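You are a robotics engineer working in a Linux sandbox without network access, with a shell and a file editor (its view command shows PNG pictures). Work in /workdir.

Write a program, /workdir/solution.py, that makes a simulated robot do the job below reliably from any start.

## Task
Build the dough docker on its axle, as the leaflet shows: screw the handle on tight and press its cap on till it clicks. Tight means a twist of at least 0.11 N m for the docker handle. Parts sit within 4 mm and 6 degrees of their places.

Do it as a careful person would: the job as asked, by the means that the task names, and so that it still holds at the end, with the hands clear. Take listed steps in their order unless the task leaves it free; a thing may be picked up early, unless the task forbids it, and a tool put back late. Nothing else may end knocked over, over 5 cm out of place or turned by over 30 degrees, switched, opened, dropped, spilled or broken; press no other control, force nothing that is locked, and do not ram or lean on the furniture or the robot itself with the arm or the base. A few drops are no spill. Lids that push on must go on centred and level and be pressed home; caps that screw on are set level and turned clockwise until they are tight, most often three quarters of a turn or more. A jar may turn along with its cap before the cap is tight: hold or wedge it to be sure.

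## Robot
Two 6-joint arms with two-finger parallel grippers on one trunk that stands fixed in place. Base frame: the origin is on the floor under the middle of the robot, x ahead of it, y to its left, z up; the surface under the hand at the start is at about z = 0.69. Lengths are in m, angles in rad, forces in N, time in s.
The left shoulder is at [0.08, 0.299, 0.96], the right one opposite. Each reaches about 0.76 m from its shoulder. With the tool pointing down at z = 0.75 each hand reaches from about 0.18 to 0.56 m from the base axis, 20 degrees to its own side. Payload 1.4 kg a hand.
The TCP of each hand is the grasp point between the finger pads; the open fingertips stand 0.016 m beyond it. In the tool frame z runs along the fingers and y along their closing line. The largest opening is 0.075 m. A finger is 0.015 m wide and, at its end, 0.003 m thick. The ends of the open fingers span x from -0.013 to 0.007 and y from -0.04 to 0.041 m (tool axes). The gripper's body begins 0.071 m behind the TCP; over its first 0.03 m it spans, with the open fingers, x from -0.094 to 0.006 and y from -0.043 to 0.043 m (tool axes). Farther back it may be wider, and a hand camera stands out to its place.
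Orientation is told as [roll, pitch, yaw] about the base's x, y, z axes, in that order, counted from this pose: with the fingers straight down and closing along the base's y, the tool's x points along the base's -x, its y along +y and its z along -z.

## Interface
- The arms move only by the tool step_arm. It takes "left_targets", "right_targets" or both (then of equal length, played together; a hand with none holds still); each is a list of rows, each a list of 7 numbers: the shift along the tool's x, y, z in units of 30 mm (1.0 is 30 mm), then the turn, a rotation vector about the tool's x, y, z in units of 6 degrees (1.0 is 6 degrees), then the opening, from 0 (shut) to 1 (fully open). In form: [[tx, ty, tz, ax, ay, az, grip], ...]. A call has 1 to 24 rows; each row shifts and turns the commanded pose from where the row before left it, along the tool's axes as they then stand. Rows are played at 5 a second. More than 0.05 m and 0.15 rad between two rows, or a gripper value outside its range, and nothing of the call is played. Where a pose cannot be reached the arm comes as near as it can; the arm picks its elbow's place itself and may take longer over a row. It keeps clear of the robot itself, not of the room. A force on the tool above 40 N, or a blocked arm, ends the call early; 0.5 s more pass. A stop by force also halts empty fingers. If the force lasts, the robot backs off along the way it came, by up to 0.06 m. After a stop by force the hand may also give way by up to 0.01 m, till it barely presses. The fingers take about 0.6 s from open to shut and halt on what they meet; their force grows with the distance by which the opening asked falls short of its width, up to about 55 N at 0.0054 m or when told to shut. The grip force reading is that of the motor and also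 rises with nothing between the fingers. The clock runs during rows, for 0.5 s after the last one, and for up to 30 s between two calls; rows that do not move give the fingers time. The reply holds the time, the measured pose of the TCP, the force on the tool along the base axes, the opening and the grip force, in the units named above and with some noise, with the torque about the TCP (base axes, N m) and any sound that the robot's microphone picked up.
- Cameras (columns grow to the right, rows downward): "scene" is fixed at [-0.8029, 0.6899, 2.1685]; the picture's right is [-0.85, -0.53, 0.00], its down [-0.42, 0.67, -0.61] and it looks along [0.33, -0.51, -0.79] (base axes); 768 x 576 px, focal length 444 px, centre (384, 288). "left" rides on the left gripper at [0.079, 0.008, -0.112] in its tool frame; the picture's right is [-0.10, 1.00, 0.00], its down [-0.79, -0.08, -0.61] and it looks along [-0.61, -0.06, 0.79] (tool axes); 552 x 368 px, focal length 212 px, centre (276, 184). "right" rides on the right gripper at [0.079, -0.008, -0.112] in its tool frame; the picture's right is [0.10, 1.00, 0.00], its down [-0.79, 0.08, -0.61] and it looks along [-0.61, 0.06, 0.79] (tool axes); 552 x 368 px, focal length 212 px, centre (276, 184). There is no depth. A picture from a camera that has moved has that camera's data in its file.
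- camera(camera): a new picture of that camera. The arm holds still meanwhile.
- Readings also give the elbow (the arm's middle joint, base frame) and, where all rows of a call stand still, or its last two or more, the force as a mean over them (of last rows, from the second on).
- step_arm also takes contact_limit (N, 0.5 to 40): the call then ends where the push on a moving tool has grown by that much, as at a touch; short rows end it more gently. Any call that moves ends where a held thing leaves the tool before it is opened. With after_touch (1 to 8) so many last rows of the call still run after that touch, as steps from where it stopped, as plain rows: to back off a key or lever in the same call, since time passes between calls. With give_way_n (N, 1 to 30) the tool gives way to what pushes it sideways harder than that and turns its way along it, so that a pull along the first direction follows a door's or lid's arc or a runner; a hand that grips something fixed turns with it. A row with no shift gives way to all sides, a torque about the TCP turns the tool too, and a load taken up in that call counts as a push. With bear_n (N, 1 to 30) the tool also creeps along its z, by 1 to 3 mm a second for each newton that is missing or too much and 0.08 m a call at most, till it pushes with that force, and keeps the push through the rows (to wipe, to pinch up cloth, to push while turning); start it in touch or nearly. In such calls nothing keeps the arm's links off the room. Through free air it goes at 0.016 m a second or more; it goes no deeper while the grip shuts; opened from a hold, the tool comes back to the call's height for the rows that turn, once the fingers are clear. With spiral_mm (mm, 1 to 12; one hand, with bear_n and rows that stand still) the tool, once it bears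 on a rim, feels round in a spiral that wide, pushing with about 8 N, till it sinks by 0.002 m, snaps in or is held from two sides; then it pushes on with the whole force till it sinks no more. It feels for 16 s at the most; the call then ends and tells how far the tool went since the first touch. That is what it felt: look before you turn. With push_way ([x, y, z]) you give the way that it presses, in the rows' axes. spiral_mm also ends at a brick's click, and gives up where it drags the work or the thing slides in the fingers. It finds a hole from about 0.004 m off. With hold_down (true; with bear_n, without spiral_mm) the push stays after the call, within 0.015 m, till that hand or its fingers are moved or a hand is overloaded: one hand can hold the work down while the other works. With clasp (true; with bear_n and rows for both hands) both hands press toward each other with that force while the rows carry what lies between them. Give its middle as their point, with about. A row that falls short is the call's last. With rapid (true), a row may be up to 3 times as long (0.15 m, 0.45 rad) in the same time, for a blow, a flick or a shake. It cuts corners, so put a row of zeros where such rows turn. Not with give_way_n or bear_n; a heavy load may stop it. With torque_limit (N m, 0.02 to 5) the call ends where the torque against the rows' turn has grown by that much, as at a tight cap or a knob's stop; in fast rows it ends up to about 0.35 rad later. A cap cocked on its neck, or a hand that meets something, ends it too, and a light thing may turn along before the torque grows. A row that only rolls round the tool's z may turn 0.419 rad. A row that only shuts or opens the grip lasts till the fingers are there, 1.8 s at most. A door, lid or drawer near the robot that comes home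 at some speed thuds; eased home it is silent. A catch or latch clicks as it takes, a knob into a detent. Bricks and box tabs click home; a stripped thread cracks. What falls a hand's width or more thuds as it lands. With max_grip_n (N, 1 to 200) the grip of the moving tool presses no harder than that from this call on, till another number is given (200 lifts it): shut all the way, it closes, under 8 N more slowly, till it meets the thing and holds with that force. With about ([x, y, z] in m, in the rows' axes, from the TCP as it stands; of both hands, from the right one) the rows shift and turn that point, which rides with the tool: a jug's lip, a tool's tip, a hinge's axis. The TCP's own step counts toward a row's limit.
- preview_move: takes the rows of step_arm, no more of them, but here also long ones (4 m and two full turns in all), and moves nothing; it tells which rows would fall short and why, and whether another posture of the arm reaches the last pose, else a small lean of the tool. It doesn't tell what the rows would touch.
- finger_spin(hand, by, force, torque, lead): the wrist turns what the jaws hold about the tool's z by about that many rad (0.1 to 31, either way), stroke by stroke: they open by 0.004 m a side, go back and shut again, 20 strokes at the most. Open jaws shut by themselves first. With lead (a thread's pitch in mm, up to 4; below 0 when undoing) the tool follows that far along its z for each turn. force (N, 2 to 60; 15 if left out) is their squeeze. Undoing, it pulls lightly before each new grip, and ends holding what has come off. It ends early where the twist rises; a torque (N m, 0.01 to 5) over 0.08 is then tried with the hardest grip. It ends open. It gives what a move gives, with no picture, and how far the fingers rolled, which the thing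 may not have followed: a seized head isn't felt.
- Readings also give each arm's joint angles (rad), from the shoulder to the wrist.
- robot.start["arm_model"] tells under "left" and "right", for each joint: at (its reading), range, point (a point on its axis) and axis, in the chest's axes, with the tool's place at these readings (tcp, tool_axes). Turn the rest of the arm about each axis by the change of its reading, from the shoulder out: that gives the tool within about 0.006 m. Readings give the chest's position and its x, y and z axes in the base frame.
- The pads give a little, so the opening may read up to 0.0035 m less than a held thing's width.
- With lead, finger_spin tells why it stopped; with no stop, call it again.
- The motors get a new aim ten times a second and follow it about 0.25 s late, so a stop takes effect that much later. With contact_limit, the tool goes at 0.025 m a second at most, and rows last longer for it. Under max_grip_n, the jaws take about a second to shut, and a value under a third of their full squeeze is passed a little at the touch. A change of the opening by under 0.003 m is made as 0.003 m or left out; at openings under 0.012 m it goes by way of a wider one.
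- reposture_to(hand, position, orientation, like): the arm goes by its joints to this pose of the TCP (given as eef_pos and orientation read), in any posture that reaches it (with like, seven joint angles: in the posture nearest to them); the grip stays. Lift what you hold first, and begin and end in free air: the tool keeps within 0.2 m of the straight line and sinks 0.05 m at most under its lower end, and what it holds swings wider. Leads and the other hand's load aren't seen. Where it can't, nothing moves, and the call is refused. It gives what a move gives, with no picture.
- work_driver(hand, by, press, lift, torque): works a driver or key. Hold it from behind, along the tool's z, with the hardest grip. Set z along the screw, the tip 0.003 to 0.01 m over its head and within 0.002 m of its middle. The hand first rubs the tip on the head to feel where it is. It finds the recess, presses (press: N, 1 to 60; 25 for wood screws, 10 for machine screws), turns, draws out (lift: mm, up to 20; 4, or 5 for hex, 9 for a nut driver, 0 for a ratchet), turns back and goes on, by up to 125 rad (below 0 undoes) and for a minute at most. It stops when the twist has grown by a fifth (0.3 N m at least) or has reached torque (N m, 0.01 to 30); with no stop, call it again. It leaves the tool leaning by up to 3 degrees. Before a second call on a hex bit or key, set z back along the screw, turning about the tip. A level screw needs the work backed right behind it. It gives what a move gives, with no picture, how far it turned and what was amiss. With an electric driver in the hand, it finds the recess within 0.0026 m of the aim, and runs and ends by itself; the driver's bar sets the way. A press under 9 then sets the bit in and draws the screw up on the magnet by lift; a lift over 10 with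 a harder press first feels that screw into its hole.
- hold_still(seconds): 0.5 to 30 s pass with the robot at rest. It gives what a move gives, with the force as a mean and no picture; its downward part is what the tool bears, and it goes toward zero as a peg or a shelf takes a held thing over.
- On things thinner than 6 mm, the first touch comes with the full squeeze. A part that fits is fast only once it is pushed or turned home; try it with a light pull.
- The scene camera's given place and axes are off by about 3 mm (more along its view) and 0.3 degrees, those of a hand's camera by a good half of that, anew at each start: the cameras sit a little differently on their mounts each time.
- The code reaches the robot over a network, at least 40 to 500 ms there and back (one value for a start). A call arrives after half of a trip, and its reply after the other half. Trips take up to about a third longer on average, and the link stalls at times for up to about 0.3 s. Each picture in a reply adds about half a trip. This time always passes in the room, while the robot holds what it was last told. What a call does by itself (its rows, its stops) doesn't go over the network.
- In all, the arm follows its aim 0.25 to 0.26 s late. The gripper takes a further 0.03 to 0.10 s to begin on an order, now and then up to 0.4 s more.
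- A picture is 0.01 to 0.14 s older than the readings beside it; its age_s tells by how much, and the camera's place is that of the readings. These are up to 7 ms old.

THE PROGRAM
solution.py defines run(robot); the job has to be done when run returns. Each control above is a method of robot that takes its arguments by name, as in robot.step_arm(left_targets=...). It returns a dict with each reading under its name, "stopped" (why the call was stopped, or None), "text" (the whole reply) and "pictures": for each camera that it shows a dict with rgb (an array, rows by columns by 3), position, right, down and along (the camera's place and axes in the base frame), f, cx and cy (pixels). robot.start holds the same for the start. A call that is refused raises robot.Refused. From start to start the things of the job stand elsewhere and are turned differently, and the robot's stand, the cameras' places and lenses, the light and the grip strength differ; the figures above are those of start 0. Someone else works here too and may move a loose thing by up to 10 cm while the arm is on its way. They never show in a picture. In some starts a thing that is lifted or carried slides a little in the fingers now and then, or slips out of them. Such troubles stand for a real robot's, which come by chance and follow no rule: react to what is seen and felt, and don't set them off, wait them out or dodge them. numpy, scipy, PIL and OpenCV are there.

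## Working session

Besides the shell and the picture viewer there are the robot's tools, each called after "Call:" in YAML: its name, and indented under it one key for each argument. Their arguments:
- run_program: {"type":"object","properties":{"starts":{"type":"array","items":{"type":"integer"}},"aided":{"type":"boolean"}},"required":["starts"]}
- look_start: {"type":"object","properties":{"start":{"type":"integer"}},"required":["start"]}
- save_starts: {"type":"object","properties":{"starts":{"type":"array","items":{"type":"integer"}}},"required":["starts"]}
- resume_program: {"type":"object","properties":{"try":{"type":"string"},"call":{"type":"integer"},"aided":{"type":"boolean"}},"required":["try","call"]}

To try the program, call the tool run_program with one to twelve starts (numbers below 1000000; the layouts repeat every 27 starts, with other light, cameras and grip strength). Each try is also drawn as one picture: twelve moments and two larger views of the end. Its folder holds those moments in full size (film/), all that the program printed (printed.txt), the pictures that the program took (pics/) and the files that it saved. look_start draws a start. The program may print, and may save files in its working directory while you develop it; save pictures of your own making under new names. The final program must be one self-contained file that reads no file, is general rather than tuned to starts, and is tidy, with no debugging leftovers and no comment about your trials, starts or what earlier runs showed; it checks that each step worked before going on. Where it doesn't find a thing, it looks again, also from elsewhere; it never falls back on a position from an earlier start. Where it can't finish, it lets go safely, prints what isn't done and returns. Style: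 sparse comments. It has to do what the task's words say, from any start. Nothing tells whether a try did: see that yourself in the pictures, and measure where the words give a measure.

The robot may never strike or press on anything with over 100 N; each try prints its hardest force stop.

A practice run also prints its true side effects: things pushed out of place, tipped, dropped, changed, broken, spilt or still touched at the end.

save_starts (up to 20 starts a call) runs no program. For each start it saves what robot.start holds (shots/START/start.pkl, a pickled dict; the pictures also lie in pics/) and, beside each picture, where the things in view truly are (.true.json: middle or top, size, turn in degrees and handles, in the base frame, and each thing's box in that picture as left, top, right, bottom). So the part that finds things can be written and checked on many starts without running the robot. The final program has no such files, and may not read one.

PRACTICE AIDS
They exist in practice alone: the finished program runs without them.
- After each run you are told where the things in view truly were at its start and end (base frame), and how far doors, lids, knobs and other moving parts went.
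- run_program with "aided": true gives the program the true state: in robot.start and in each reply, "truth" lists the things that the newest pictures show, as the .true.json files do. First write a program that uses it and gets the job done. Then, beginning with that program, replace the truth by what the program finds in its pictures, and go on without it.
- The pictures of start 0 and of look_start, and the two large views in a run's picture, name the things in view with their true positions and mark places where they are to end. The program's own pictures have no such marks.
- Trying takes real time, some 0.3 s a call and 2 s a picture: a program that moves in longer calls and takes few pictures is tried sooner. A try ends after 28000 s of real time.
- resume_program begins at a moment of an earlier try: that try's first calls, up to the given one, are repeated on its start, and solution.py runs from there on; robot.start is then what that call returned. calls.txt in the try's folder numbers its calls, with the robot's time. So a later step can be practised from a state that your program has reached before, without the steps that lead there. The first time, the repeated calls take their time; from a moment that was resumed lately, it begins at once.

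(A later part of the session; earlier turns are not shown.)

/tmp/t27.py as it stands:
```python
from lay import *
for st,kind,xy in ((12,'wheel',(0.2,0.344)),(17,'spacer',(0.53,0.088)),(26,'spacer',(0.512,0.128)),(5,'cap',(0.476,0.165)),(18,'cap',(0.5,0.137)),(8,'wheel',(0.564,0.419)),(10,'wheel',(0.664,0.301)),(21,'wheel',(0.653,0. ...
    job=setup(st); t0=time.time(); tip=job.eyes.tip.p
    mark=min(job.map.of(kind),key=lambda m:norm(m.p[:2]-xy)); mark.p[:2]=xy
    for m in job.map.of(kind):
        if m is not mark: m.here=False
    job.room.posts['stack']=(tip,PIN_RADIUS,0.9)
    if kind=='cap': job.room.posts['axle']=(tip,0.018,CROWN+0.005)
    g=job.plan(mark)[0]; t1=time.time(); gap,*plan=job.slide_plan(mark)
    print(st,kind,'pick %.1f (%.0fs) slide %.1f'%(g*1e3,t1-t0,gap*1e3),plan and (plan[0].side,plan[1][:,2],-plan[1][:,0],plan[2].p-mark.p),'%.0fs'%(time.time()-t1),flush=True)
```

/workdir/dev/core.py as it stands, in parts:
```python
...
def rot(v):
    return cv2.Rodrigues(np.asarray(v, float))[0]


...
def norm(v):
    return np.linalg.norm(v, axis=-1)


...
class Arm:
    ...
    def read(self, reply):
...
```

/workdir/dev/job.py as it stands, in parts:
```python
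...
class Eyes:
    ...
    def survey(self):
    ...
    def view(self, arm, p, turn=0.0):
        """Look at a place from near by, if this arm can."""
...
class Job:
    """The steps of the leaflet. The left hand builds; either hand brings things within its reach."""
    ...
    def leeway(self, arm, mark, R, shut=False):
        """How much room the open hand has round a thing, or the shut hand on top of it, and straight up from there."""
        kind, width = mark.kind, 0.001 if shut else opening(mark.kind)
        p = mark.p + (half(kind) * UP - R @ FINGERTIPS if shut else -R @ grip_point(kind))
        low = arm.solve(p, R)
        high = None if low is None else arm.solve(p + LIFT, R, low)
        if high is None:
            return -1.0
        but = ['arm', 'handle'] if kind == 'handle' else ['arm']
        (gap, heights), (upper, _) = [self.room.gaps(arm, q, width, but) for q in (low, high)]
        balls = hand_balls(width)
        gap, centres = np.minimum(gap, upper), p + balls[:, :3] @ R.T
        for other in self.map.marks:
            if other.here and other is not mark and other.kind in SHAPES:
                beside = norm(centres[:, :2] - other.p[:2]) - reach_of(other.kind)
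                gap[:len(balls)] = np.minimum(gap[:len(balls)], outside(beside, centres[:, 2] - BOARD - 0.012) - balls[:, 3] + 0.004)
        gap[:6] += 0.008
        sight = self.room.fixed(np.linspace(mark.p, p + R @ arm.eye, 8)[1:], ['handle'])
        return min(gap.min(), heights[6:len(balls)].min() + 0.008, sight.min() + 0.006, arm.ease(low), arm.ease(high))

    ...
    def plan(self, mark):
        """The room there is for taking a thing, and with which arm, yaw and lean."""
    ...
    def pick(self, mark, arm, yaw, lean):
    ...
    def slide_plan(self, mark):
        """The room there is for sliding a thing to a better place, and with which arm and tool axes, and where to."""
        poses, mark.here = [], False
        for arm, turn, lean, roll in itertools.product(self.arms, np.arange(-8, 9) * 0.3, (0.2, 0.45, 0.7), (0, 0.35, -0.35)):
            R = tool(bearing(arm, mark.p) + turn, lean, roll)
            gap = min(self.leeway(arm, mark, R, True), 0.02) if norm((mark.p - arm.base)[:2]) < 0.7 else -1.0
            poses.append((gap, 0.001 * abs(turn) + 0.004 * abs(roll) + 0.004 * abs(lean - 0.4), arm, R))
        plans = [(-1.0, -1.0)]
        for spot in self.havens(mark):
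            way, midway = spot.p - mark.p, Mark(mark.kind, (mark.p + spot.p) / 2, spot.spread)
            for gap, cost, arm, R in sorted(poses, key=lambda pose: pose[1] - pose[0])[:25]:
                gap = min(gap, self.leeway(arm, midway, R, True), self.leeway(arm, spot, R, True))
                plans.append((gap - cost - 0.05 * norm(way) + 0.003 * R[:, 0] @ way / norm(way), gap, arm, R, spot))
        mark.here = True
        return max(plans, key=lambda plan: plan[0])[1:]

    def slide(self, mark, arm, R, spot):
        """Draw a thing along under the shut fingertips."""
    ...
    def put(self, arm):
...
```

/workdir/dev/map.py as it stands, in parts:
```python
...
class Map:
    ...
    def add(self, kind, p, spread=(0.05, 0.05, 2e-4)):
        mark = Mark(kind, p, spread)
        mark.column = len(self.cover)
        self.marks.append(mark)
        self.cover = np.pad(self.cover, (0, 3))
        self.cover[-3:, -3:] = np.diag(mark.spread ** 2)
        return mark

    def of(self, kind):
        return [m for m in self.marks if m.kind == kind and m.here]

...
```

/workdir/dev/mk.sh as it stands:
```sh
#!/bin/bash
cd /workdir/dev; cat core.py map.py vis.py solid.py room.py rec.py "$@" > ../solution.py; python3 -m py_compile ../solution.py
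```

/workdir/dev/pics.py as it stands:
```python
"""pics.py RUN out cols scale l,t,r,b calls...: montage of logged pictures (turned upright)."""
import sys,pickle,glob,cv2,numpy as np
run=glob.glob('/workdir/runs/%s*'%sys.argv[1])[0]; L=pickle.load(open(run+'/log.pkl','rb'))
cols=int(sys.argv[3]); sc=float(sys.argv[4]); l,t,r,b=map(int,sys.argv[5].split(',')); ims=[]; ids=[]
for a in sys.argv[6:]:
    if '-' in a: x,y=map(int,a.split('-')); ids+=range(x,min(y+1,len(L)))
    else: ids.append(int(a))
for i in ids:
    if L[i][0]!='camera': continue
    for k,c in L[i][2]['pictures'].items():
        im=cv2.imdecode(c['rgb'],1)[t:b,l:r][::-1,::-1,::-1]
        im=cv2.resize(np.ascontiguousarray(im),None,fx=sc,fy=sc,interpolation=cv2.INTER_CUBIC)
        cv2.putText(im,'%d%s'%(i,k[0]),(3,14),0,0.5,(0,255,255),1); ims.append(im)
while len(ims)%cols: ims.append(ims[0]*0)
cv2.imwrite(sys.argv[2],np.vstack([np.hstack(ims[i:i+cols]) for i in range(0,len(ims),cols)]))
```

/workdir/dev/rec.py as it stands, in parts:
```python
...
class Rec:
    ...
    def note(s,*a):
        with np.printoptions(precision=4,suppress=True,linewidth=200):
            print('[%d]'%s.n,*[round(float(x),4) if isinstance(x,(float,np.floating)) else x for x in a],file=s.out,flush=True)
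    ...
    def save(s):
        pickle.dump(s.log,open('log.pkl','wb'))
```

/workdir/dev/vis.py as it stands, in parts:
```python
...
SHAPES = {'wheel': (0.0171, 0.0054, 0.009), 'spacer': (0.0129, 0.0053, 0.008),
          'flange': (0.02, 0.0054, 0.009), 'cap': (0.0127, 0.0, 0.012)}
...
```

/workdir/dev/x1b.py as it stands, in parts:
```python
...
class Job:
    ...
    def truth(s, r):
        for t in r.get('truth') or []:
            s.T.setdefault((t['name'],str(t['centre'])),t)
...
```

```bash
cd /workdir/dev; cat > /tmp/sub.py <<'E'
import os; os.chdir('/workdir/dev')
def sub(f,a,b,n=1):
    s=open(f).read(); assert s.count(a)>=1,(f,a); assert n!=1 or s.count(a)==1,(f,a,s.count(a)); open(f,'w').write(s.replace(a,b))
E
PYTHONPATH=/tmp python3 - <<'E'
from sub import *
sub('job.py',"(0.2, 0.45, 0.7), (0, 0.35, -0.35)):","(0, 0.2, 0.45, 0.7), (0, 0.3, -0.3, 0.6, -0.6)):")
sub('job.py',"sight.min() + 0.006, arm","sight.min() + 0.006 * (1 + shut), arm")
E
./mk.sh job.py; cd /tmp; python3 t27.py
cd /workdir/dev; cat > x6.py <<'E'


def run(robot):
    robot = Rec(robot)
    job = Job(robot); eyes = job.eyes
    T = robot.start['truth']
    fl = max([t['centre'] for t in T if t['name'] == 'end flange'], key=lambda c: c[1])
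    axle = np.array([fl[0] + 0.105, fl[1] - 0.035])
    try:
        eyes.survey()
        off = np.r_[eyes.tip.p[:2] - axle, 0]
        for m in job.map.marks: job.note(m.kind, m.hits, m.here, m.p, m.spin, job.truth(m.p))
        tilted = [t for t in T if t['name'] == 'pin wheel' and t['tilt'] > 5]
        if tilted:
            p = np.array(tilted[0]['centre']) + off
            for turn in (0.4, -0.4, 0):
                eyes.view(job.left, p, turn)
            for m in job.map.of('wheel'):
                if norm(m.p - p) < 0.03: job.note('was found', m.p - p); m.here = False
            mark = job.map.add('wheel', p, (0.005, 0.005, 0.001)); mark.up = rot([0, np.radians(tilted[0]['tilt']), 0])
        else:
            mark = min([m for m in job.map.marks if m.here and m.kind in SHAPES], key=lambda m: job.plan(m)[0])
        gap, *plan = job.slide_plan(mark)
        job.note('slide plan', mark.kind, mark.p, gap, plan and (plan[0].side, plan[1][:, 2], plan[2].p - mark.p))
        job.slide(mark, *plan)
        gap, *plan = job.plan(job.staged)
        job.pick(job.staged, *plan)
        job.put(plan[0])
    except Exception:
        import traceback; robot.note(traceback.format_exc())
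    robot.note('END'); robot.save(); print(' ' * 2500)
E
./mk.sh job.py x6.py
```

```text
12 wheel pick -25.2 (0s) slide 20.0 ('left', array([-0.444,  0.349, -0.825]), array([ 0.617,  0.787, -0.   ]), array([0.06, 0.  , 0.  ])) 3s
17 spacer pick 0.5 (1s) slide 17.4 ('left', array([ 0.197, -0.75 , -0.631]), array([ 0.814, -0.234,  0.532]), array([0.03 , 0.052, 0.   ])) 4s
26 spacer pick -8.2 (1s) slide 8.1 ('right', array([ 0.165,  0.648, -0.743]), array([0.916, 0.178, 0.359]), array([ 0.  , -0.09,  0.  ])) 4s
5 cap pick 4.5 (1s) slide 20.0 ('left', array([-0.097, -0.501, -0.86 ]), array([ 0.435, -0.799,  0.416]), array([0.03 , 0.052, 0.   ])) 4s
18 cap pick 13.9 (1s) slide 20.0 ('left', array([-0.118, -0.496, -0.86 ]), array([ 0.402, -0.816,  0.416]), array([0.02 , 0.035, 0.   ])) 5s
8 wheel pick 23.8 (0s) slide 20.0 ('left', array([ 0.423,  0.1  , -0.9  ]), array([0.876, 0.207, 0.435]), array([-0.06 ,  0.   ,  0.005])) 2s
10 wheel pick 29.8 (0s) slide 20.0 ('left', array([ 0.644,  0.001, -0.765]), array([0.765, 0.001, 0.644]), array([-0.06 ,  0.   ,  0.005])) 2s
21 wheel pick 36.7 (0s) slide 20.0 ('left', array([ 0.644,  0.013, -0.765]), array([0.765, 0.016, 0.644]), array([-0.06 ,  0.   ,  0.001])) 2s
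```

Call:
run_program:
  starts: [8,10,21,12,17,26,5]
  aided: true

```text
start 8: the program ran to its end; ended at 209 s after 84 calls; force stops 0; side effects: none; picture: runs/023_start8/film.png
truly, at the start (base frame, m): end flange middle [0.254, 0.175, 0.706], turned -90.0 degrees; pin wheel middle [0.49, 0.227, 0.706], turned 62.0 degrees; spacer ring middle [0.469, 0.03, 0.706], turned -56.0 degrees; pin wheel middle [0.564, 0.419, 0.701], turned -125.0 degrees; spacer ring middle [0.459, -0.04, 0.706], turned -22.0 degrees; pin wheel middle [0.274, 0.446, 0.706], turned 34.0 degrees; spacer ring middle [0.474, -0.11, 0.706], turned 12.0 degrees; pin wheel middle [0.251, 0.351, 0.706], turned -52.0 degrees; spacer ring middle [0.346, 0.004, 0.706], turned 150.0 degrees; pin wheel middle [0.384, 0.365, 0.706], turned 63.0 degrees; spacer ring middle [0.379, -0.05, 0.706], turned 80.0 degrees; pin wheel middle [0.37, 0.533, 0.706], turned 89.0 degrees; spacer ring middle [0.394, -0.12, 0.706], turned 114.0 degrees; pin wheel middle [0.37, 0.214, 0.706], turned -139.0 degrees; end flange middle [0.254, 0.095, 0.706], turned 148.0 degrees; docker handle middle [0.434, -0.185, 0.737], turned -90.0 degrees
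truly, at the end (base frame, m): pin wheel middle [0.49, 0.227, 0.706], turned 62.0 degrees; pin wheel middle [0.481, 0.418, 0.706], turned -119.0 degrees; pin wheel middle [0.274, 0.446, 0.706], turned 34.0 degrees; spacer ring middle [0.474, -0.11, 0.706], turned 12.0 degrees; pin wheel middle [0.384, 0.365, 0.706], turned 63.0 degrees; pin wheel middle [0.37, 0.533, 0.706], turned 89.0 degrees; docker handle middle [0.434, -0.185, 0.737], turned -90.0 degrees; docker axle middle [0.359, 0.14, 0.81], turned -90.0 degrees; long wooden board middle [0.359, 0.14, 0.718], turned -90.0 degrees; docker leaflet middle [0.666, 0.123, 0.823], turned -88.0 degrees; floured tray middle [0.459, -0.502, 0.707], turned -89.0 degrees

start 10: the program ran to its end; ended at 120 s after 44 calls; force stops 0; side effects: none; picture: runs/023_start10/film.png
truly, at the start (base frame, m): end flange middle [0.354, 0.025, 0.706], turned -90.0 degrees; pin wheel middle [0.395, 0.134, 0.706], turned -137.0 degrees; spacer ring middle [0.569, -0.12, 0.706], turned -56.0 degrees; pin wheel middle [0.664, 0.301, 0.701], turned 109.0 degrees; spacer ring middle [0.559, -0.19, 0.706], turned -22.0 degrees; pin wheel middle [0.542, 0.321, 0.706], turned -93.0 degrees; spacer ring middle [0.574, -0.26, 0.706], turned 12.0 degrees; pin wheel middle [0.436, 0.334, 0.706], turned 173.0 degrees; spacer ring middle [0.489, -0.082, 0.706], turned -74.0 degrees; pin wheel middle [0.441, 0.228, 0.706], turned 19.0 degrees; spacer ring middle [0.479, -0.2, 0.706], turned 80.0 degrees; pin wheel middle [0.286, 0.144, 0.706], turned 148.0 degrees; spacer ring middle [0.494, -0.27, 0.706], turned 114.0 degrees; pin wheel middle [0.566, 0.239, 0.706], turned 166.0 degrees; end flange middle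 [0.354, -0.055, 0.706], turned 148.0 degrees; docker handle middle [0.534, -0.335, 0.737], turned -90.0 degrees
truly, at the end (base frame, m): end flange middle [0.354, 0.025, 0.706], turned -90.0 degrees; pin wheel middle [0.395, 0.134, 0.706], turned -137.0 degrees; spacer ring middle [0.569, -0.12, 0.706], turned -56.0 degrees; pin wheel middle [0.664, 0.301, 0.701], turned 109.0 degrees; spacer ring middle [0.559, -0.19, 0.706], turned -22.0 degrees; pin wheel middle [0.542, 0.321, 0.706], turned -93.0 degrees; spacer ring middle [0.574, -0.26, 0.706], turned 12.0 degrees; pin wheel middle [0.436, 0.334, 0.706], turned 173.0 degrees; spacer ring middle [0.489, -0.082, 0.706], turned -74.0 degrees; spacer ring middle [0.479, -0.2, 0.706], turned 80.0 degrees; pin wheel middle [0.286, 0.144, 0.706], turned 148.0 degrees; spacer ring middle [0.494, -0.27, 0.706], turned 114.0 degrees; pin wheel middle [0.566, 0.239, 0.706], turned 166.0 degrees; end flange middle [0.354, -0.055, 0.706], turned 148.0 degrees; docker handle middle [0.534, -0.335, 0.737], turned -90.0 degrees; handle cap middle [0.442, -0.157, 0.708], turned 95.0 degrees

start 21: the program ran to its end; ended at 208 s after 90 calls; force stops 0; side effects: none; picture: runs/023_start21/film.png
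truly, at the start (base frame, m): end flange middle [0.354, 0.025, 0.706], turned -90.0 degrees; pin wheel middle [0.336, 0.189, 0.706], turned 172.0 degrees; spacer ring middle [0.569, -0.12, 0.706], turned -56.0 degrees; pin wheel middle [0.543, 0.047, 0.706], turned -80.0 degrees; spacer ring middle [0.559, -0.19, 0.706], turned -22.0 degrees; pin wheel middle [0.452, 0.397, 0.706], turned 174.0 degrees; spacer ring middle [0.574, -0.26, 0.706], turned 12.0 degrees; pin wheel middle [0.38, 0.308, 0.706], turned 102.0 degrees; spacer ring middle [0.422, -0.092, 0.706], turned 82.0 degrees; pin wheel middle [0.484, 0.215, 0.706], turned 63.0 degrees; spacer ring middle [0.479, -0.2, 0.706], turned 80.0 degrees; pin wheel middle [0.653, 0.312, 0.705], turned -59.0 degrees; spacer ring middle [0.494, -0.27, 0.706], turned 114.0 degrees; pin wheel middle [0.298, 0.104, 0.706], turned -30.0 degrees; end flange middle [0.354, -0.055, 0.706], turned 148.0 degrees; docker handle middle [0.534, -0.335, 0.737], turned -90.0 degrees
truly, at the end (base frame, m): end flange middle [0.354, 0.025, 0.706], turned -90.0 degrees; pin wheel middle [0.336, 0.189, 0.706], turned 172.0 degrees; spacer ring middle [0.569, -0.12, 0.706], turned -56.0 degrees; pin wheel middle [0.543, 0.047, 0.706], turned -80.0 degrees; spacer ring middle [0.559, -0.19, 0.706], turned -22.0 degrees; pin wheel middle [0.452, 0.397, 0.706], turned 174.0 degrees; spacer ring middle [0.574, -0.26, 0.706], turned 12.0 degrees; pin wheel middle [0.38, 0.308, 0.706], turned 102.0 degrees; spacer ring middle [0.422, -0.092, 0.706], turned 82.0 degrees; pin wheel middle [0.484, 0.215, 0.706], turned 63.0 degrees; spacer ring middle [0.479, -0.2, 0.706], turned 80.0 degrees; pin wheel middle [0.491, 0.308, 0.706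], turned -58.0 degrees; spacer ring middle [0.494, -0.27, 0.706], turned 114.0 degrees; pin wheel middle [0.298, 0.104, 0.706], turned -30.0 degrees; end flange middle [0.354, -0.055, 0.706], turned 148.0 degrees; docker handle middle [0.534, -0.335, 0.737], turned -90.0 degrees

start 12: the program ran to its end; ended at 201 s after 83 calls; force stops 0; side effects: dd flange1 is still touched; picture: runs/023_start12/film.png
truly, at the start (base frame, m): end flange middle [0.254, 0.225, 0.706], turned -90.0 degrees; pin wheel middle [0.481, 0.341, 0.706], turned -160.0 degrees; spacer ring middle [0.469, 0.08, 0.706], turned -56.0 degrees; pin wheel middle [0.246, 0.465, 0.706], turned -57.0 degrees; spacer ring middle [0.459, 0.01, 0.706], turned -22.0 degrees; pin wheel middle [0.513, 0.531, 0.706], turned 25.0 degrees; spacer ring middle [0.474, -0.06, 0.706], turned 12.0 degrees; pin wheel middle [0.523, 0.443, 0.706], turned 174.0 degrees; spacer ring middle [0.397, 0.068, 0.706], turned -27.0 degrees; pin wheel middle [0.349, 0.428, 0.706], turned -21.0 degrees; spacer ring middle [0.379, 0.0, 0.706], turned 80.0 degrees; pin wheel middle [0.339, 0.547, 0.706], turned 73.0 degrees; spacer ring middle [0.394, -0.07, 0.706], turned 114.0 degrees; pin wheel middle [0.2, 0.344, 0.706], turned -20.0 degrees; end flange middle [0.254, 0.145, 0.706], turned 148.0 degrees; docker handle middle [0.434, -0.135, 0.737], turned -90.0 degrees
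truly, at the end (base frame, m): end flange middle [0.254, 0.248, 0.706], turned -105.0 degrees; pin wheel middle [0.481, 0.341, 0.706], turned -160.0 degrees; spacer ring middle [0.469, 0.08, 0.706], turned -56.0 degrees; pin wheel middle [0.246, 0.465, 0.706], turned -57.0 degrees; pin wheel middle [0.513, 0.531, 0.706], turned 25.0 degrees; spacer ring middle [0.474, -0.06, 0.706], turned 12.0 degrees; pin wheel middle [0.523, 0.443, 0.706], turned 174.0 degrees; pin wheel middle [0.349, 0.428, 0.706], turned -21.0 degrees; spacer ring middle [0.379, 0.0, 0.706], turned 80.0 degrees; pin wheel middle [0.339, 0.547, 0.706], turned 73.0 degrees; pin wheel middle [0.2, 0.344, 0.706], turned -20.0 degrees; end flange middle [0.254, 0.145, 0.706], turned 148.0 degrees; docker handle middle [0.434, -0.135, 0.737], turned -90.0 degrees; handle cap middle [0.347, 0.045, 0.708], turned 102.0 degrees; long wooden board middle [0.359, 0.19, 0.718], turned -90.0 degrees; docker axle middle [0.359, 0.19, 0.81], turned -90.0 degrees

start 17: the program ran to its end; ended at 195 s after 70 calls; force stops 0; side effects: none; picture: runs/023_start17/film.png
truly, at the start (base frame, m): end flange middle [0.354, 0.125, 0.706], turned -90.0 degrees; pin wheel middle [0.604, 0.193, 0.706], turned 45.0 degrees; spacer ring middle [0.569, -0.02, 0.706], turned -56.0 degrees; pin wheel middle [0.585, 0.333, 0.706], turned -59.0 degrees; spacer ring middle [0.559, -0.09, 0.706], turned -22.0 degrees; pin wheel middle [0.481, 0.404, 0.706], turned 92.0 degrees; spacer ring middle [0.574, -0.16, 0.706], turned 12.0 degrees; pin wheel middle [0.486, 0.187, 0.706], turned -177.0 degrees; spacer ring middle [0.53, 0.088, 0.706], turned -18.0 degrees; pin wheel middle [0.484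, 0.315, 0.706], turned 63.0 degrees; spacer ring middle [0.479, -0.1, 0.706], turned 80.0 degrees; pin wheel middle [0.365, 0.403, 0.706], turned -44.0 degrees; spacer ring middle [0.494, -0.17, 0.706], turned 114.0 degrees; pin wheel middle [0.299, 0.22, 0.706], turned -75.0 degrees; end flange middle [0.354, 0.045, 0.706], turned 148.0 degrees; docker handle middle [0.534, -0.235, 0.737], turned -90.0 degrees
truly, at the end (base frame, m): end flange middle [0.354, 0.125, 0.706], turned -90.0 degrees; pin wheel middle [0.604, 0.193, 0.706], turned 45.0 degrees; spacer ring middle [0.569, -0.02, 0.706], turned -56.0 degrees; pin wheel middle [0.585, 0.333, 0.706], turned -59.0 degrees; spacer ring middle [0.559, -0.09, 0.706], turned -22.0 degrees; pin wheel middle [0.481, 0.404, 0.706], turned 92.0 degrees; spacer ring middle [0.574, -0.16, 0.706], turned 12.0 degrees; pin wheel middle [0.486, 0.187, 0.706], turned -177.0 degrees; spacer ring middle [0.483, 0.249, 0.706], turned -27.0 degrees; pin wheel middle [0.484, 0.315, 0.706], turned 63.0 degrees; spacer ring middle [0.479, -0.1, 0.706], turned 80.0 degrees; pin wheel middle [0.365, 0.403, 0.706], turned -44.0 degrees; spacer ring middle [0.494, -0.17, 0.706], turned 114.0 degrees; end flange middle [0.354, 0.045, 0.706], turned 148.0 degrees; docker handle middle [0.534, -0.235, 0.737], turned -90.0 degrees; handle cap middle [0.436, -0.037, 0.708], turned 39.0 degrees

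start 26: the program ran to its end; ended at 230 s after 79 calls; force stops 0; side effects: none; picture: runs/023_start26/film.png
truly, at the start (base frame, m): end flange middle [0.354, 0.175, 0.706], turned -90.0 degrees; pin wheel middle [0.48, 0.265, 0.706], turned 8.0 degrees; spacer ring middle [0.569, 0.03, 0.706], turned -56.0 degrees; pin wheel middle [0.34, 0.251, 0.706], turned -40.0 degrees; spacer ring middle [0.559, -0.04, 0.706], turned -22.0 degrees; pin wheel middle [0.591, 0.225, 0.706], turned 94.0 degrees; spacer ring middle [0.574, -0.11, 0.706], turned 12.0 degrees; pin wheel middle [0.521, 0.55, 0.706], turned 168.0 degrees; spacer ring middle [0.512, 0.128, 0.706], turned -82.0 degrees; pin wheel middle [0.507, 0.36, 0.706], turned 129.0 degrees; spacer ring middle [0.479, -0.05, 0.706], turned 80.0 degrees; pin wheel middle [0.632, 0.515, 0.706], turned -178.0 degrees; spacer ring middle [0.494, -0.12, 0.706], turned 114.0 degrees; pin wheel middle [0.373, 0.425, 0.706], turned -53.0 degrees; end flange middle [0.354, 0.095, 0.706], turned 148.0 degrees; docker handle middle [0.534, -0.185, 0.737], turned -90.0 degrees
truly, at the end (base frame, m): end flange middle [0.354, 0.175, 0.706], turned -90.0 degrees; pin wheel middle [0.48, 0.265, 0.706], turned 8.0 degrees; spacer ring middle [0.569, 0.03, 0.706], turned -56.0 degrees; pin wheel middle [0.34, 0.251, 0.706], turned -40.0 degrees; spacer ring middle [0.404, 0.064, 0.706], turned 34.0 degrees; spacer ring middle [0.574, -0.11, 0.706], turned 12.0 degrees; pin wheel middle [0.521, 0.55, 0.706], turned 168.0 degrees; pin wheel middle [0.507, 0.36, 0.706], turned 129.0 degrees; spacer ring middle [0.479, -0.05, 0.706], turned 80.0 degrees; pin wheel middle [0.632, 0.515,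 0.706], turned -178.0 degrees; spacer ring middle [0.494, -0.12, 0.706], turned 114.0 degrees; pin wheel middle [0.373, 0.425, 0.706], turned -53.0 degrees; end flange middle [0.354, 0.095, 0.706], turned 148.0 degrees; docker handle middle [0.534, -0.185, 0.737], turned -90.0 degrees; handle cap middle [0.381, 0.016, 0.708], turned 0.0 degrees; docker axle middle [0.459, 0.14, 0.81], turned -90.0 degrees

start 5: the program ran to its end; ended at 204 s after 72 calls; force stops 0; side effects: none; picture: runs/023_start5/film.png
truly, at the start (base frame, m): end flange middle [0.304, 0.175, 0.706], turned -90.0 degrees; pin wheel middle [0.564, 0.284, 0.706], turned 18.0 degrees; spacer ring middle [0.519, 0.03, 0.706], turned -56.0 degrees; pin wheel middle [0.553, 0.4, 0.706], turned -122.0 degrees; spacer ring middle [0.509, -0.04, 0.706], turned -22.0 degrees; pin wheel middle [0.406, 0.462, 0.706], turned -53.0 degrees; spacer ring middle [0.524, -0.11, 0.706], turned 12.0 degrees; pin wheel middle [0.424, 0.236, 0.706], turned 5.0 degrees; spacer ring middle [0.373, 0.028, 0.706], turned 30.0 degrees; pin wheel middle [0.356, 0.367, 0.706], turned -155.0 degrees; spacer ring middle [0.429, -0.05, 0.706], turned 80.0 degrees; pin wheel middle [0.463, 0.552, 0.706], turned -168.0 degrees; spacer ring middle [0.444, -0.12, 0.706], turned 114.0 degrees; pin wheel middle [0.316, 0.253, 0.706], turned 74.0 degrees; end flange middle [0.304, 0.095, 0.706], turned 148.0 degrees; docker handle middle [0.484, -0.185, 0.737], turned -90.0 degrees
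truly, at the end (base frame, m): pin wheel middle [0.564, 0.284, 0.706], turned 18.0 degrees; spacer ring middle [0.519, 0.03, 0.706], turned -56.0 degrees; pin wheel middle [0.553, 0.4, 0.706], turned -122.0 degrees; spacer ring middle [0.509, -0.04, 0.706], turned -22.0 degrees; pin wheel middle [0.406, 0.462, 0.706], turned -53.0 degrees; spacer ring middle [0.524, -0.11, 0.706], turned 12.0 degrees; pin wheel middle [0.424, 0.236, 0.706], turned 5.0 degrees; spacer ring middle [0.336, -0.013, 0.706], turned 40.0 degrees; pin wheel middle [0.356, 0.367, 0.706], turned -155.0 degrees; spacer ring middle [0.429, -0.05, 0.706], turned 80.0 degrees; pin wheel middle [0.463, 0.552, 0.706], turned -168.0 degrees; spacer ring middle [0.444, -0.12, 0.706], turned 114.0 degrees; docker handle middle [0.484, -0.185, 0.737], turned -90.0 degrees; long wooden board middle [0.409, 0.14, 0.718], turned -90.0 degrees; docker leaflet middle [0.722, 0.118, 0.823], turned -90.0 degrees; floured tray middle [0.515, -0.529, 0.707], turned -88.0 degrees
```

```bash
cd /workdir/runs; for s in 8 10 21 12 17 26 5; do echo "== $s"; grep -E "slide plan|hook|drawn|slid |Trouble|Error|was found|shut|target|STOP" 023_start$s/notes.txt | cut -c1-230 ; done
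```

```text
== 8
[44] slide plan wheel [0.5656 0.4159 0.701 ] 0.02 ('left', array([ 0.424 ,  0.0972, -0.9004]), array([-0.09  ,  0.    ,  0.0055]))
[46]    target 0.6854 (np.True_, array([-3.3224, -0.0378]))
[53] hook (0.8 -8.5 19.4) (0.8 -1.3 10.9) 11.6/5/-0.1/[-5.0 -1.2] 7.6/13/2.0/[1.3 0.3] 5.7/13/2.1/[0.9 0.2] 5.3/17/3.4/[0.1 0.0] 5.1/22/4.5/[0.0 0.0]
[53] hooked [ 1.1337  1.1112 -5.415 ] [-1.4 -0.9  4.5] TRUE wheel d=[ 1.5 -3.8 -0. ] yaw -125.0 tilt 22
[56] drawn [10.6761 -1.6575 -3.3914] [ 1.  -0.3 -0.2]
[59]    target 0.5791 (np.True_, array([-3.112 , 11.2974]))
[59] slid [ 7.1068 -1.1633  0.0023] TRUE wheel d=[-8.4 -1.1  0.5] yaw -123.0 tilt 0
[61]    target 0.5844 (np.True_, array([-1.0434,  0.2646]))
[68]    target 0.631 (np.True_, array([-0.7678, -0.1143]))
[73]    target 0.7211 (np.True_, array([-0.5963, -3.1328]))
[74] shut 0.0323 [1.9215 0.9178 4.6496] [-2.6 -0.5  6.5]
[84]    target 0.5575 (np.True_, array([ 0.01  , -1.7337]))
== 10
[44] slide plan wheel [0.6568 0.302  0.701 ] -1.0 []
TypeError: Job.slide() missing 3 required positional arguments: 'arm', 'R', and 'spot'
== 21
[44] slide plan wheel [0.6509 0.3128 0.705 ] 0.02 ('left', array([ 0.6441,  0.014 , -0.7648]), array([-0.06  ,  0.    ,  0.0015]))
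[46]    target 0.7518 (np.True_, array([ 1.0479, -0.9521]))
[52] hook (-4.5 -8.4 18.3) (-2.5 -0.4 6.6) (-2.5 -0.6 7.4) (-1.1 -0.4 7.4) 11.0/12/3.1/[-3.2 -0.1] 10.8/19/4.2/[-0.0 -0.0]
[52] hooked [-0.4655 -1.1687  0.3126] [-1.5  0.3  4.2] TRUE wheel d=[-3.3  0.9 -1. ] yaw -55.0 tilt 0
[54] drawn [ 0.8331 -1.8872 -5.3402] [ 1.9  0.6 -1.8]
[57]    target 0.8327 (False, array([5.7222, 9.7196]))
[57] slid [24.4718  1.1324  0.0129] TRUE wheel d=[-49.1   0.8   0.5] yaw -52.0 tilt 0
[59]    target 0.8564 (np.True_, array([ 4.175 , 14.1929]))
[70]    target 0.5886 (np.True_, array([-0.7733,  5.2664]))
[78]    target 0.5874 (np.True_, array([-0.1083,  0.5792]))
[79] shut 0.0327 [ 1.2818 -0.0353  3.6713] [-0.7 -1.3  6.1]
[90]    target 0.3773 (np.True_, array([-0.179 ,  2.7787]))
== 12
[37] slide plan flange [0.2576 0.223  0.7065] 0.0195 ('left', array([-0.0002, -0.435 , -0.9004]), array([ 0.02  ,  0.0346, -0.    ]))
[40]    target 0.5298 (np.True_, array([ 1.5945, -0.426 ]))
[48] hook (0.3 -26.2 17.9) (0.2 -1.4 9.8) 17.1/3/1.0/[-4.4 0.9] 14.2/5/0.9/[-3.7 0.8] 12.0/8/-0.2/[-2.9 0.6] 9.3/5/0.0/[-3.8 0.7] 7.5/10/3.9/[-1.9 0.3] 7.5/19/5.8/[-0.1 -0.1]
[48] hooked [-5.9564  1.375  -3.0479] [0.3 0.1 5.8] TRUE flange d=[ 5.6 -4.7  0.6] yaw -89.0 tilt 0
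[50] drawn [-12.4352  -6.8299  -3.7121] [-2.2 -2.   5. ]
[53]    target 0.5789 (np.True_, array([-15.1287,   7.6116]))
[53] slid [-9.3973 -6.3869  0.0023] TRUE flange d=[14.6  4.7  0.5] yaw -90.0 tilt 0
[55]    target 0.5175 (np.True_, array([1.4552, 0.2508]))
[61]    target 0.6215 (np.True_, array([ 2.4605, -0.147 ]))
[71]    target 0.6506 (np.True_, array([-1.6591,  0.6137]))
[76]    target 0.6116 (np.True_, array([-1.197 ,  0.2818]))
[83] shut 0.0133 [ 4.1809 -3.3374  4.5581] [-0.2 -0.6  5.3]
    raise Trouble(f'the {kind} was not gripped well')
<run_path>.Trouble: the flange was not gripped well
== 17
[35] slide plan spacer [0.5263 0.0858 0.706 ] 0.0175 ('left', array([ 0.1462, -0.4885, -0.8602]), array([0.03 , 0.052, 0.   ]))
[38]    target 0.6574 (np.True_, array([-0.028 , -3.0704]))
[45] hook (0.8 -8.6 18.3) (0.9 0.5 6.4) (0.9 1.1 8.4) 8.6/3/1.5/[-4.7 1.6] 5.7/12/3.0/[-1.3 0.4] 5.6/17/2.6/[-0.0 0.0] 5.2/19/5.4/[0.2 -0.0]
[45] hooked [-0.6759  1.2017 -4.7896] [-2.7  2.1  5.4] TRUE ring d=[-1.8 -4.1 -0. ] yaw -18.0 tilt 0
[47] drawn [ 1.1726 -8.9969 -2.7874] [-2.7 -0.3  2.2]
[50]    target 0.5794 (np.True_, array([-10.6515,   3.1126]))
[50] slid [-2.8652 -5.3107  0.001 ] TRUE ring d=[0.3 6.7 0. ] yaw -22.0 tilt 0
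[52]    target 0.5913 (np.True_, array([0.2399, 1.0269]))
[59]    target 0.7681 (np.True_, array([ 0.8932, -1.4716]))
[60] shut 0.024 [1.0502 0.3368 0.6582] [-0.8  1.4  7.4]
[70]    target 0.6268 (np.True_, array([ 2.1742, -1.4643]))
== 26
[35] slide plan spacer [ 0.561  -0.0425  0.706 ] 0.02 ('right', array([ 0.3869,  0.1988, -0.9004]), array([-0.0346, -0.02  , -0.    ]))
[38]    target 0.6396 (np.True_, array([ 2.4033, -5.6621]))
[44] hook (2.2 -9.8 13.5) (1.4 -0.1 10.9) 9.1/5/1.2/[-5.8 -3.1] 6.7/13/4.2/[-1.1 -0.6] 6.4/17/4.0/[-0.0 0.0] 6.1/21/5.2/[-0.1 0.0]
[44] hooked [-2.0948 -2.6435 -3.8561] [-4.1 -1.3  5.2] TRUE ring d=[2.7 1.  0. ] yaw -22.0 tilt 0
[46] drawn [ 3.7283  2.756  -2.7059] [ 2.9  1.7 -1. ]
[49]    target 0.4949 (np.True_, array([0.124 , 2.9059]))
[49] slid [1.9624 0.2354 0.0006] TRUE ring d=[-0.7 -1.5  0. ] yaw -24.0 tilt 0
[54]    target 0.7118 (np.True_, array([-0.034 , -8.1661]))
[67]    target 0.6494 (np.True_, array([ 0.4201, -0.8801]))
[68] shut 0.025 [ 0.5818 -0.2918  0.9982] [-2.9  2.3  4.6]
[79]    target 0.56 (np.True_, array([-1.2073, -1.8217]))
== 5
[36] slide plan spacer [0.3686 0.0301 0.7061] 0.0084 ('right', array([ 0.2971,  0.3177, -0.9004]), array([-0.03  , -0.052 , -0.0001]))
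[39]    target 0.4369 (np.True_, array([ 0.5382, -2.647 ]))
[44] hook (0.9 -8.6 18.0) (0.9 1.3 7.5) 8.5/2/1.1/[-3.5 -3.8] 5.4/13/4.3/[-1.1 -1.3] 5.2/17/5.2/[-0.0 -0.1]
[44] hooked [-0.3451 -1.6431 -4.8066] [-1.5 -1.   5.2] TRUE ring d=[-3.3  3.2  0. ] yaw 30.0 tilt 0
[46] drawn [ 4.7215 11.4966 -2.8361] [0.2 2.  0.5]
[49]    target 0.4343 (np.True_, array([ 6.1121, 12.4285]))
[49] slid [1.6532 7.4997 0.0022] TRUE ring d=[-6.4 -8.9  0. ] yaw 32.0 tilt 0
[54]    target 0.5138 (np.True_, array([-0.1332,  1.8561]))
[60]    target 0.5627 (np.True_, array([-0.97  ,  0.2198]))
[61] shut 0.0248 [ 2.0138 -1.125   0.5283] [-1.8  0.8  8.1]
[72]    target 0.5366 (np.True_, array([ 0.8443, -1.7995]))
```

```bash
cd /workdir/runs; grep -E "^\[(5[3-9]|[678][0-9])\]" 023_start12/notes.txt | cut -c1-330 | grep -v solid; cd ../dev; python3 pics.py 023_start12 /tmp/a.png 4 1.3 136,60,416,270 40-84;  python3 pics.py 023_start21 /tmp/b.png 4 1.3 136,60,416,270 46-60; python3 pics.py 023_start8 /tmp/c.png 4 1.3 136,60,416,270 46-60; python3 -c "
import cv2,numpy as np
cv2.imwrite('/tmp/v138.png',np.vstack([cv2.imread('/tmp/%s.png'%c) for c in 'abc']))"
```

```text
[53]    target 0.5789 (np.True_, array([-15.1287,   7.6116]))
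[53] look left 5 4 6.0726
[53] slid [-9.3973 -6.3869  0.0023] TRUE flange d=[14.6  4.7  0.5] yaw -90.0 tilt 0
[53] plan flange [0.2682 0.2513 0.7065] 0.0255 ('left', -1.1895, 0.38)
[55]    target 0.5175 (np.True_, array([1.4552, 0.2508]))
[55] look left 3 3 1.8631
[60] land (1.5 -28.5 21.2) (1.5 0.3 15.3) 19.7/6/1.0/[-3.9 0.5] 16.5/2/0.1/[-4.4 0.5] 16.1/17/7.6/[-0.4 0.0]
[60] landed [3.5383 9.4175 8.477 ] tip 9.1 [ 0.8 -0.2  7.6] TRUE flange d=[ 6.1 -2.  -0.5] yaw -90.0 tilt 0
[61]    target 0.6215 (np.True_, array([ 2.4605, -0.147 ]))
[61] look left 3 1 1.3037
[61] seen [4.9095 7.7708 7.7932] 6.8584
[70] land (-0.6 0.7 6.9) (-0.7 1.1 11.9) (-0.7 -1.3 11.2) (-0.7 -1.1 11.2) (-0.7 1.1 11.9) (-0.7 -1.2 11.4) (-0.7 -0.6 11.4) 14.8/0/0.8/[-4.9 0.5] 13.3/13/7.5/[-1.8 0.4] 13.3/19/11.9/[-0.1 -0.3]
[70] landed [3.933  5.4442 7.4391] tip 6.3 [-0.4 -0.1 11.9] TRUE flange d=[ 7.  -0.8 -0.5] yaw -90.0 tilt 2
[71]    target 0.6506 (np.True_, array([-1.6591,  0.6137]))
[71] look left 2 1 1.1364
[71] seen [3.916  6.6869 6.996 ] 5.9396
[75] land (-0.2 0.4 5.9) (-0.5 0.9 11.7) 15.8/2/0.6/[-3.8 0.5] 13.3/9/4.5/[-2.9 0.3] 12.9/17/8.5/[-0.4 0.1]
[75] landed [4.1251 6.6501 6.9962] tip 5.9 [-0.2  0.7  8.5] TRUE flange d=[ 6.7 -1.4 -0.5] yaw -90.0 tilt 2
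[76]    target 0.6116 (np.True_, array([-1.197 ,  0.2818]))
[76] look left 3 1 0.7394
[76] seen [4.4428 6.8843 6.8658] 5.7617
[82] land (-0.6 1.1 5.8) (-0.8 1.1 11.5) (-0.7 -2.5 10.4) (-0.7 0.9 11.4) 14.6/0/1.0/[-5.0 0.8] 12.8/12/6.3/[-2.0 0.3] 12.5/18/10.9/[-0.5 -0.1]
[82] landed [3.928  5.9042 6.714 ] tip 5.5 [ 0.3  0.  10.9] TRUE flange d=[ 7.7 -0.2 -0.5] yaw -90.0 tilt 2
[83] shut 0.0133 [ 4.1809 -3.3374  4.5581] [-0.2 -0.6  5.3]
[83] Traceback (most recent call last):
[83] END
```

View /tmp/v138.png

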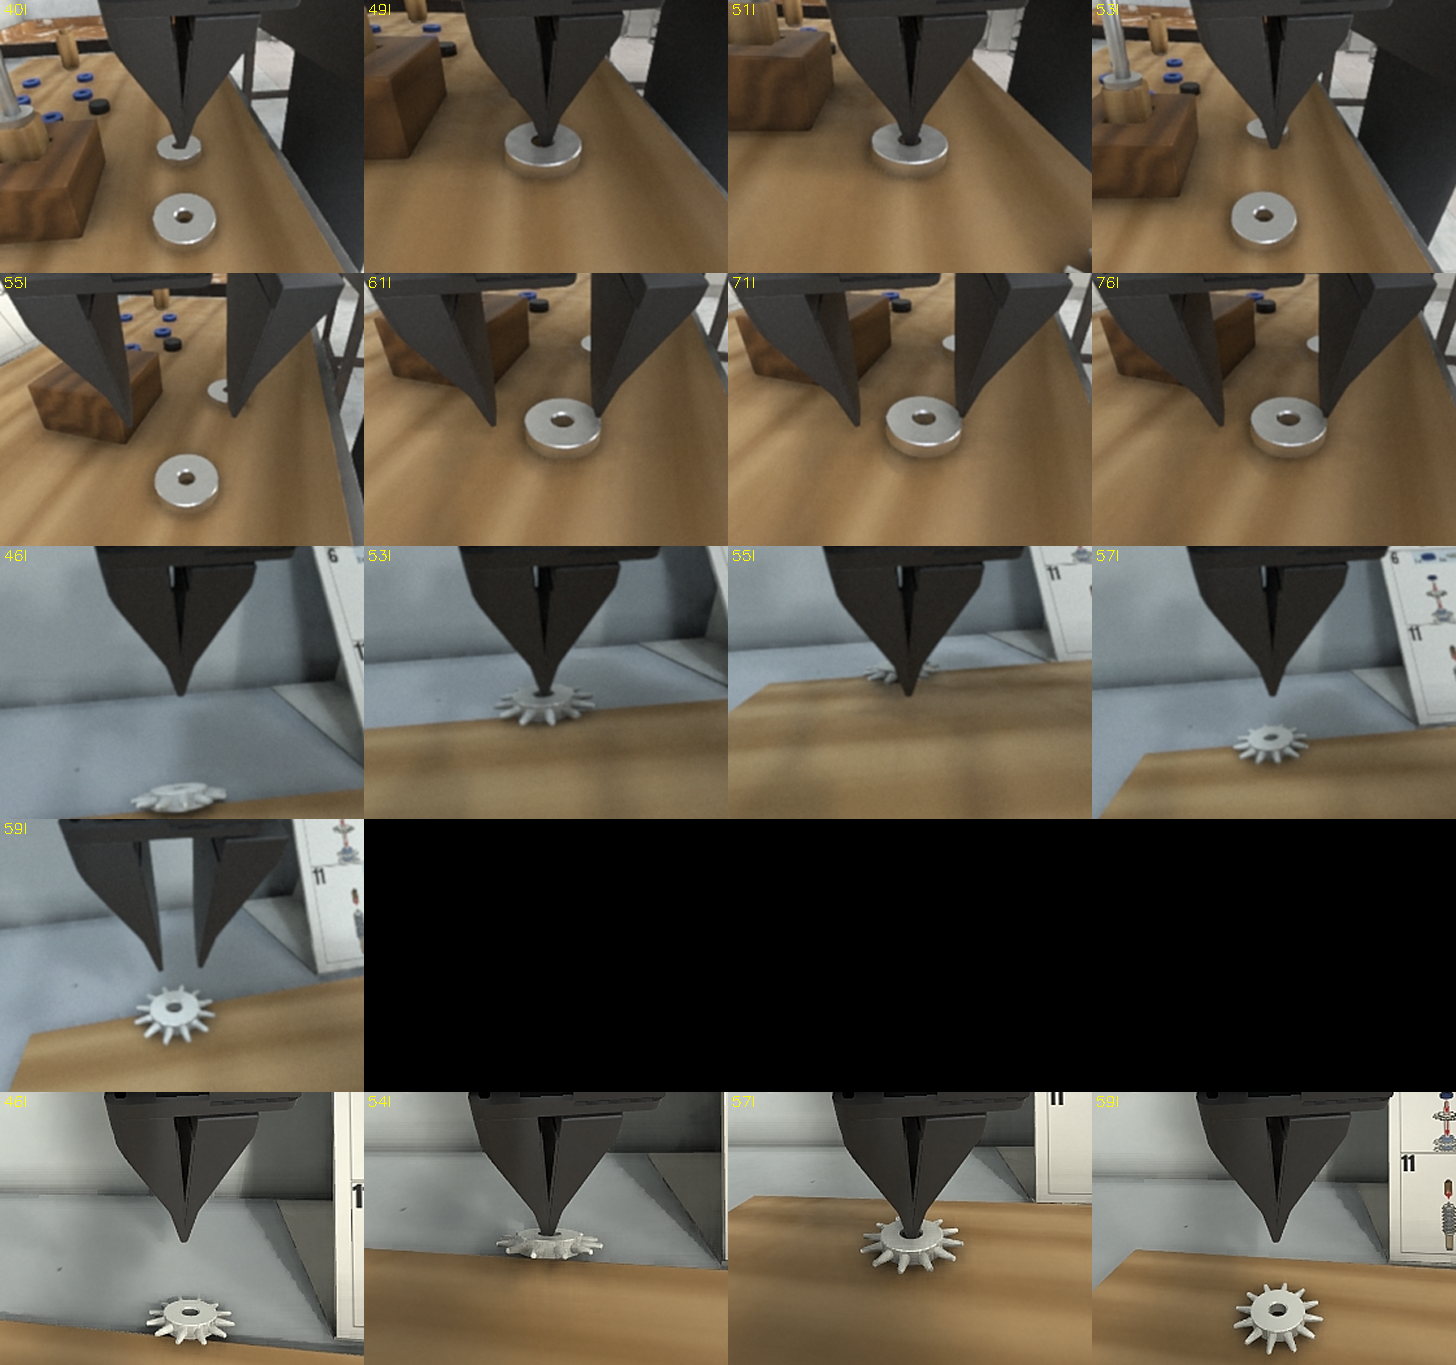

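```bash
cd /workdir; ls; ls dev runs; wc -l dev/*.py; cat dev/mk.sh
```

```text
__pycache__
dev
pics
runs
shots
solution.py
start0
dev:
core.py
core_v2.py
core_v3.py
crops.py
e1.py
e2.py
e3.py
e4.py
harness.py
job.py
job_v1.py
job_v2.py
job_v3.py
lib0.py
map.py
mk.sh
mont.py
pics.py
rec.py
replay.py
room.py
room_v3.py
solid.py
vis.py
vis0.py
vis1.py
vis_v3.py
x1.py
x1b.py
x2.py
x3.py
x4.py
x5.py
x6.py

runs:
003_start0
004_start0
005_start0
005_start1
005_start3
006_start0
007_start0
008_start0
009_start1
010_start27
011_start27
012_start27
013_start27
014_start1
015_start0
015_start1
016_start1
016_start2
016_start3
016_start4
017_start1
017_start2
017_start3
017_start4
017_start5
017_start7
018_start0
019_start1
019_start3
020_start8
021_start29
021_start31
021_start32
021_start33
021_start34
021_start36
021_start38
021_start40
021_start41
021_start42
021_start43
021_start45
022_start12
023_start10
023_start12
023_start17
023_start21
023_start26
023_start5
023_start8
   377 dev/core.py
   345 dev/core_v2.py
   369 dev/core_v3.py
    17 dev/crops.py
    21 dev/e1.py
    28 dev/e2.py
    43 dev/e3.py
    29 dev/e4.py
    47 dev/harness.py
   754 dev/job.py
   603 dev/job_v1.py
   661 dev/job_v2.py
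   672 dev/job_v3.py
    68 dev/lib0.py
   213 dev/map.py
    17 dev/mont.py
    15 dev/pics.py
    30 dev/rec.py
    34 dev/replay.py
   141 dev/room.py
   124 dev/room_v3.py
   114 dev/solid.py
   241 dev/vis.py
    95 dev/vis0.py
   201 dev/vis1.py
   240 dev/vis_v3.py
   132 dev/x1.py
   117 dev/x1b.py
    25 dev/x2.py
    95 dev/x3.py
    40 dev/x4.py
    28 dev/x5.py
    31 dev/x6.py
  5967 total
#!/bin/bash
cd /workdir/dev; cat core.py map.py vis.py solid.py room.py rec.py "$@" > ../solution.py; python3 -m py_compile ../solution.py
```

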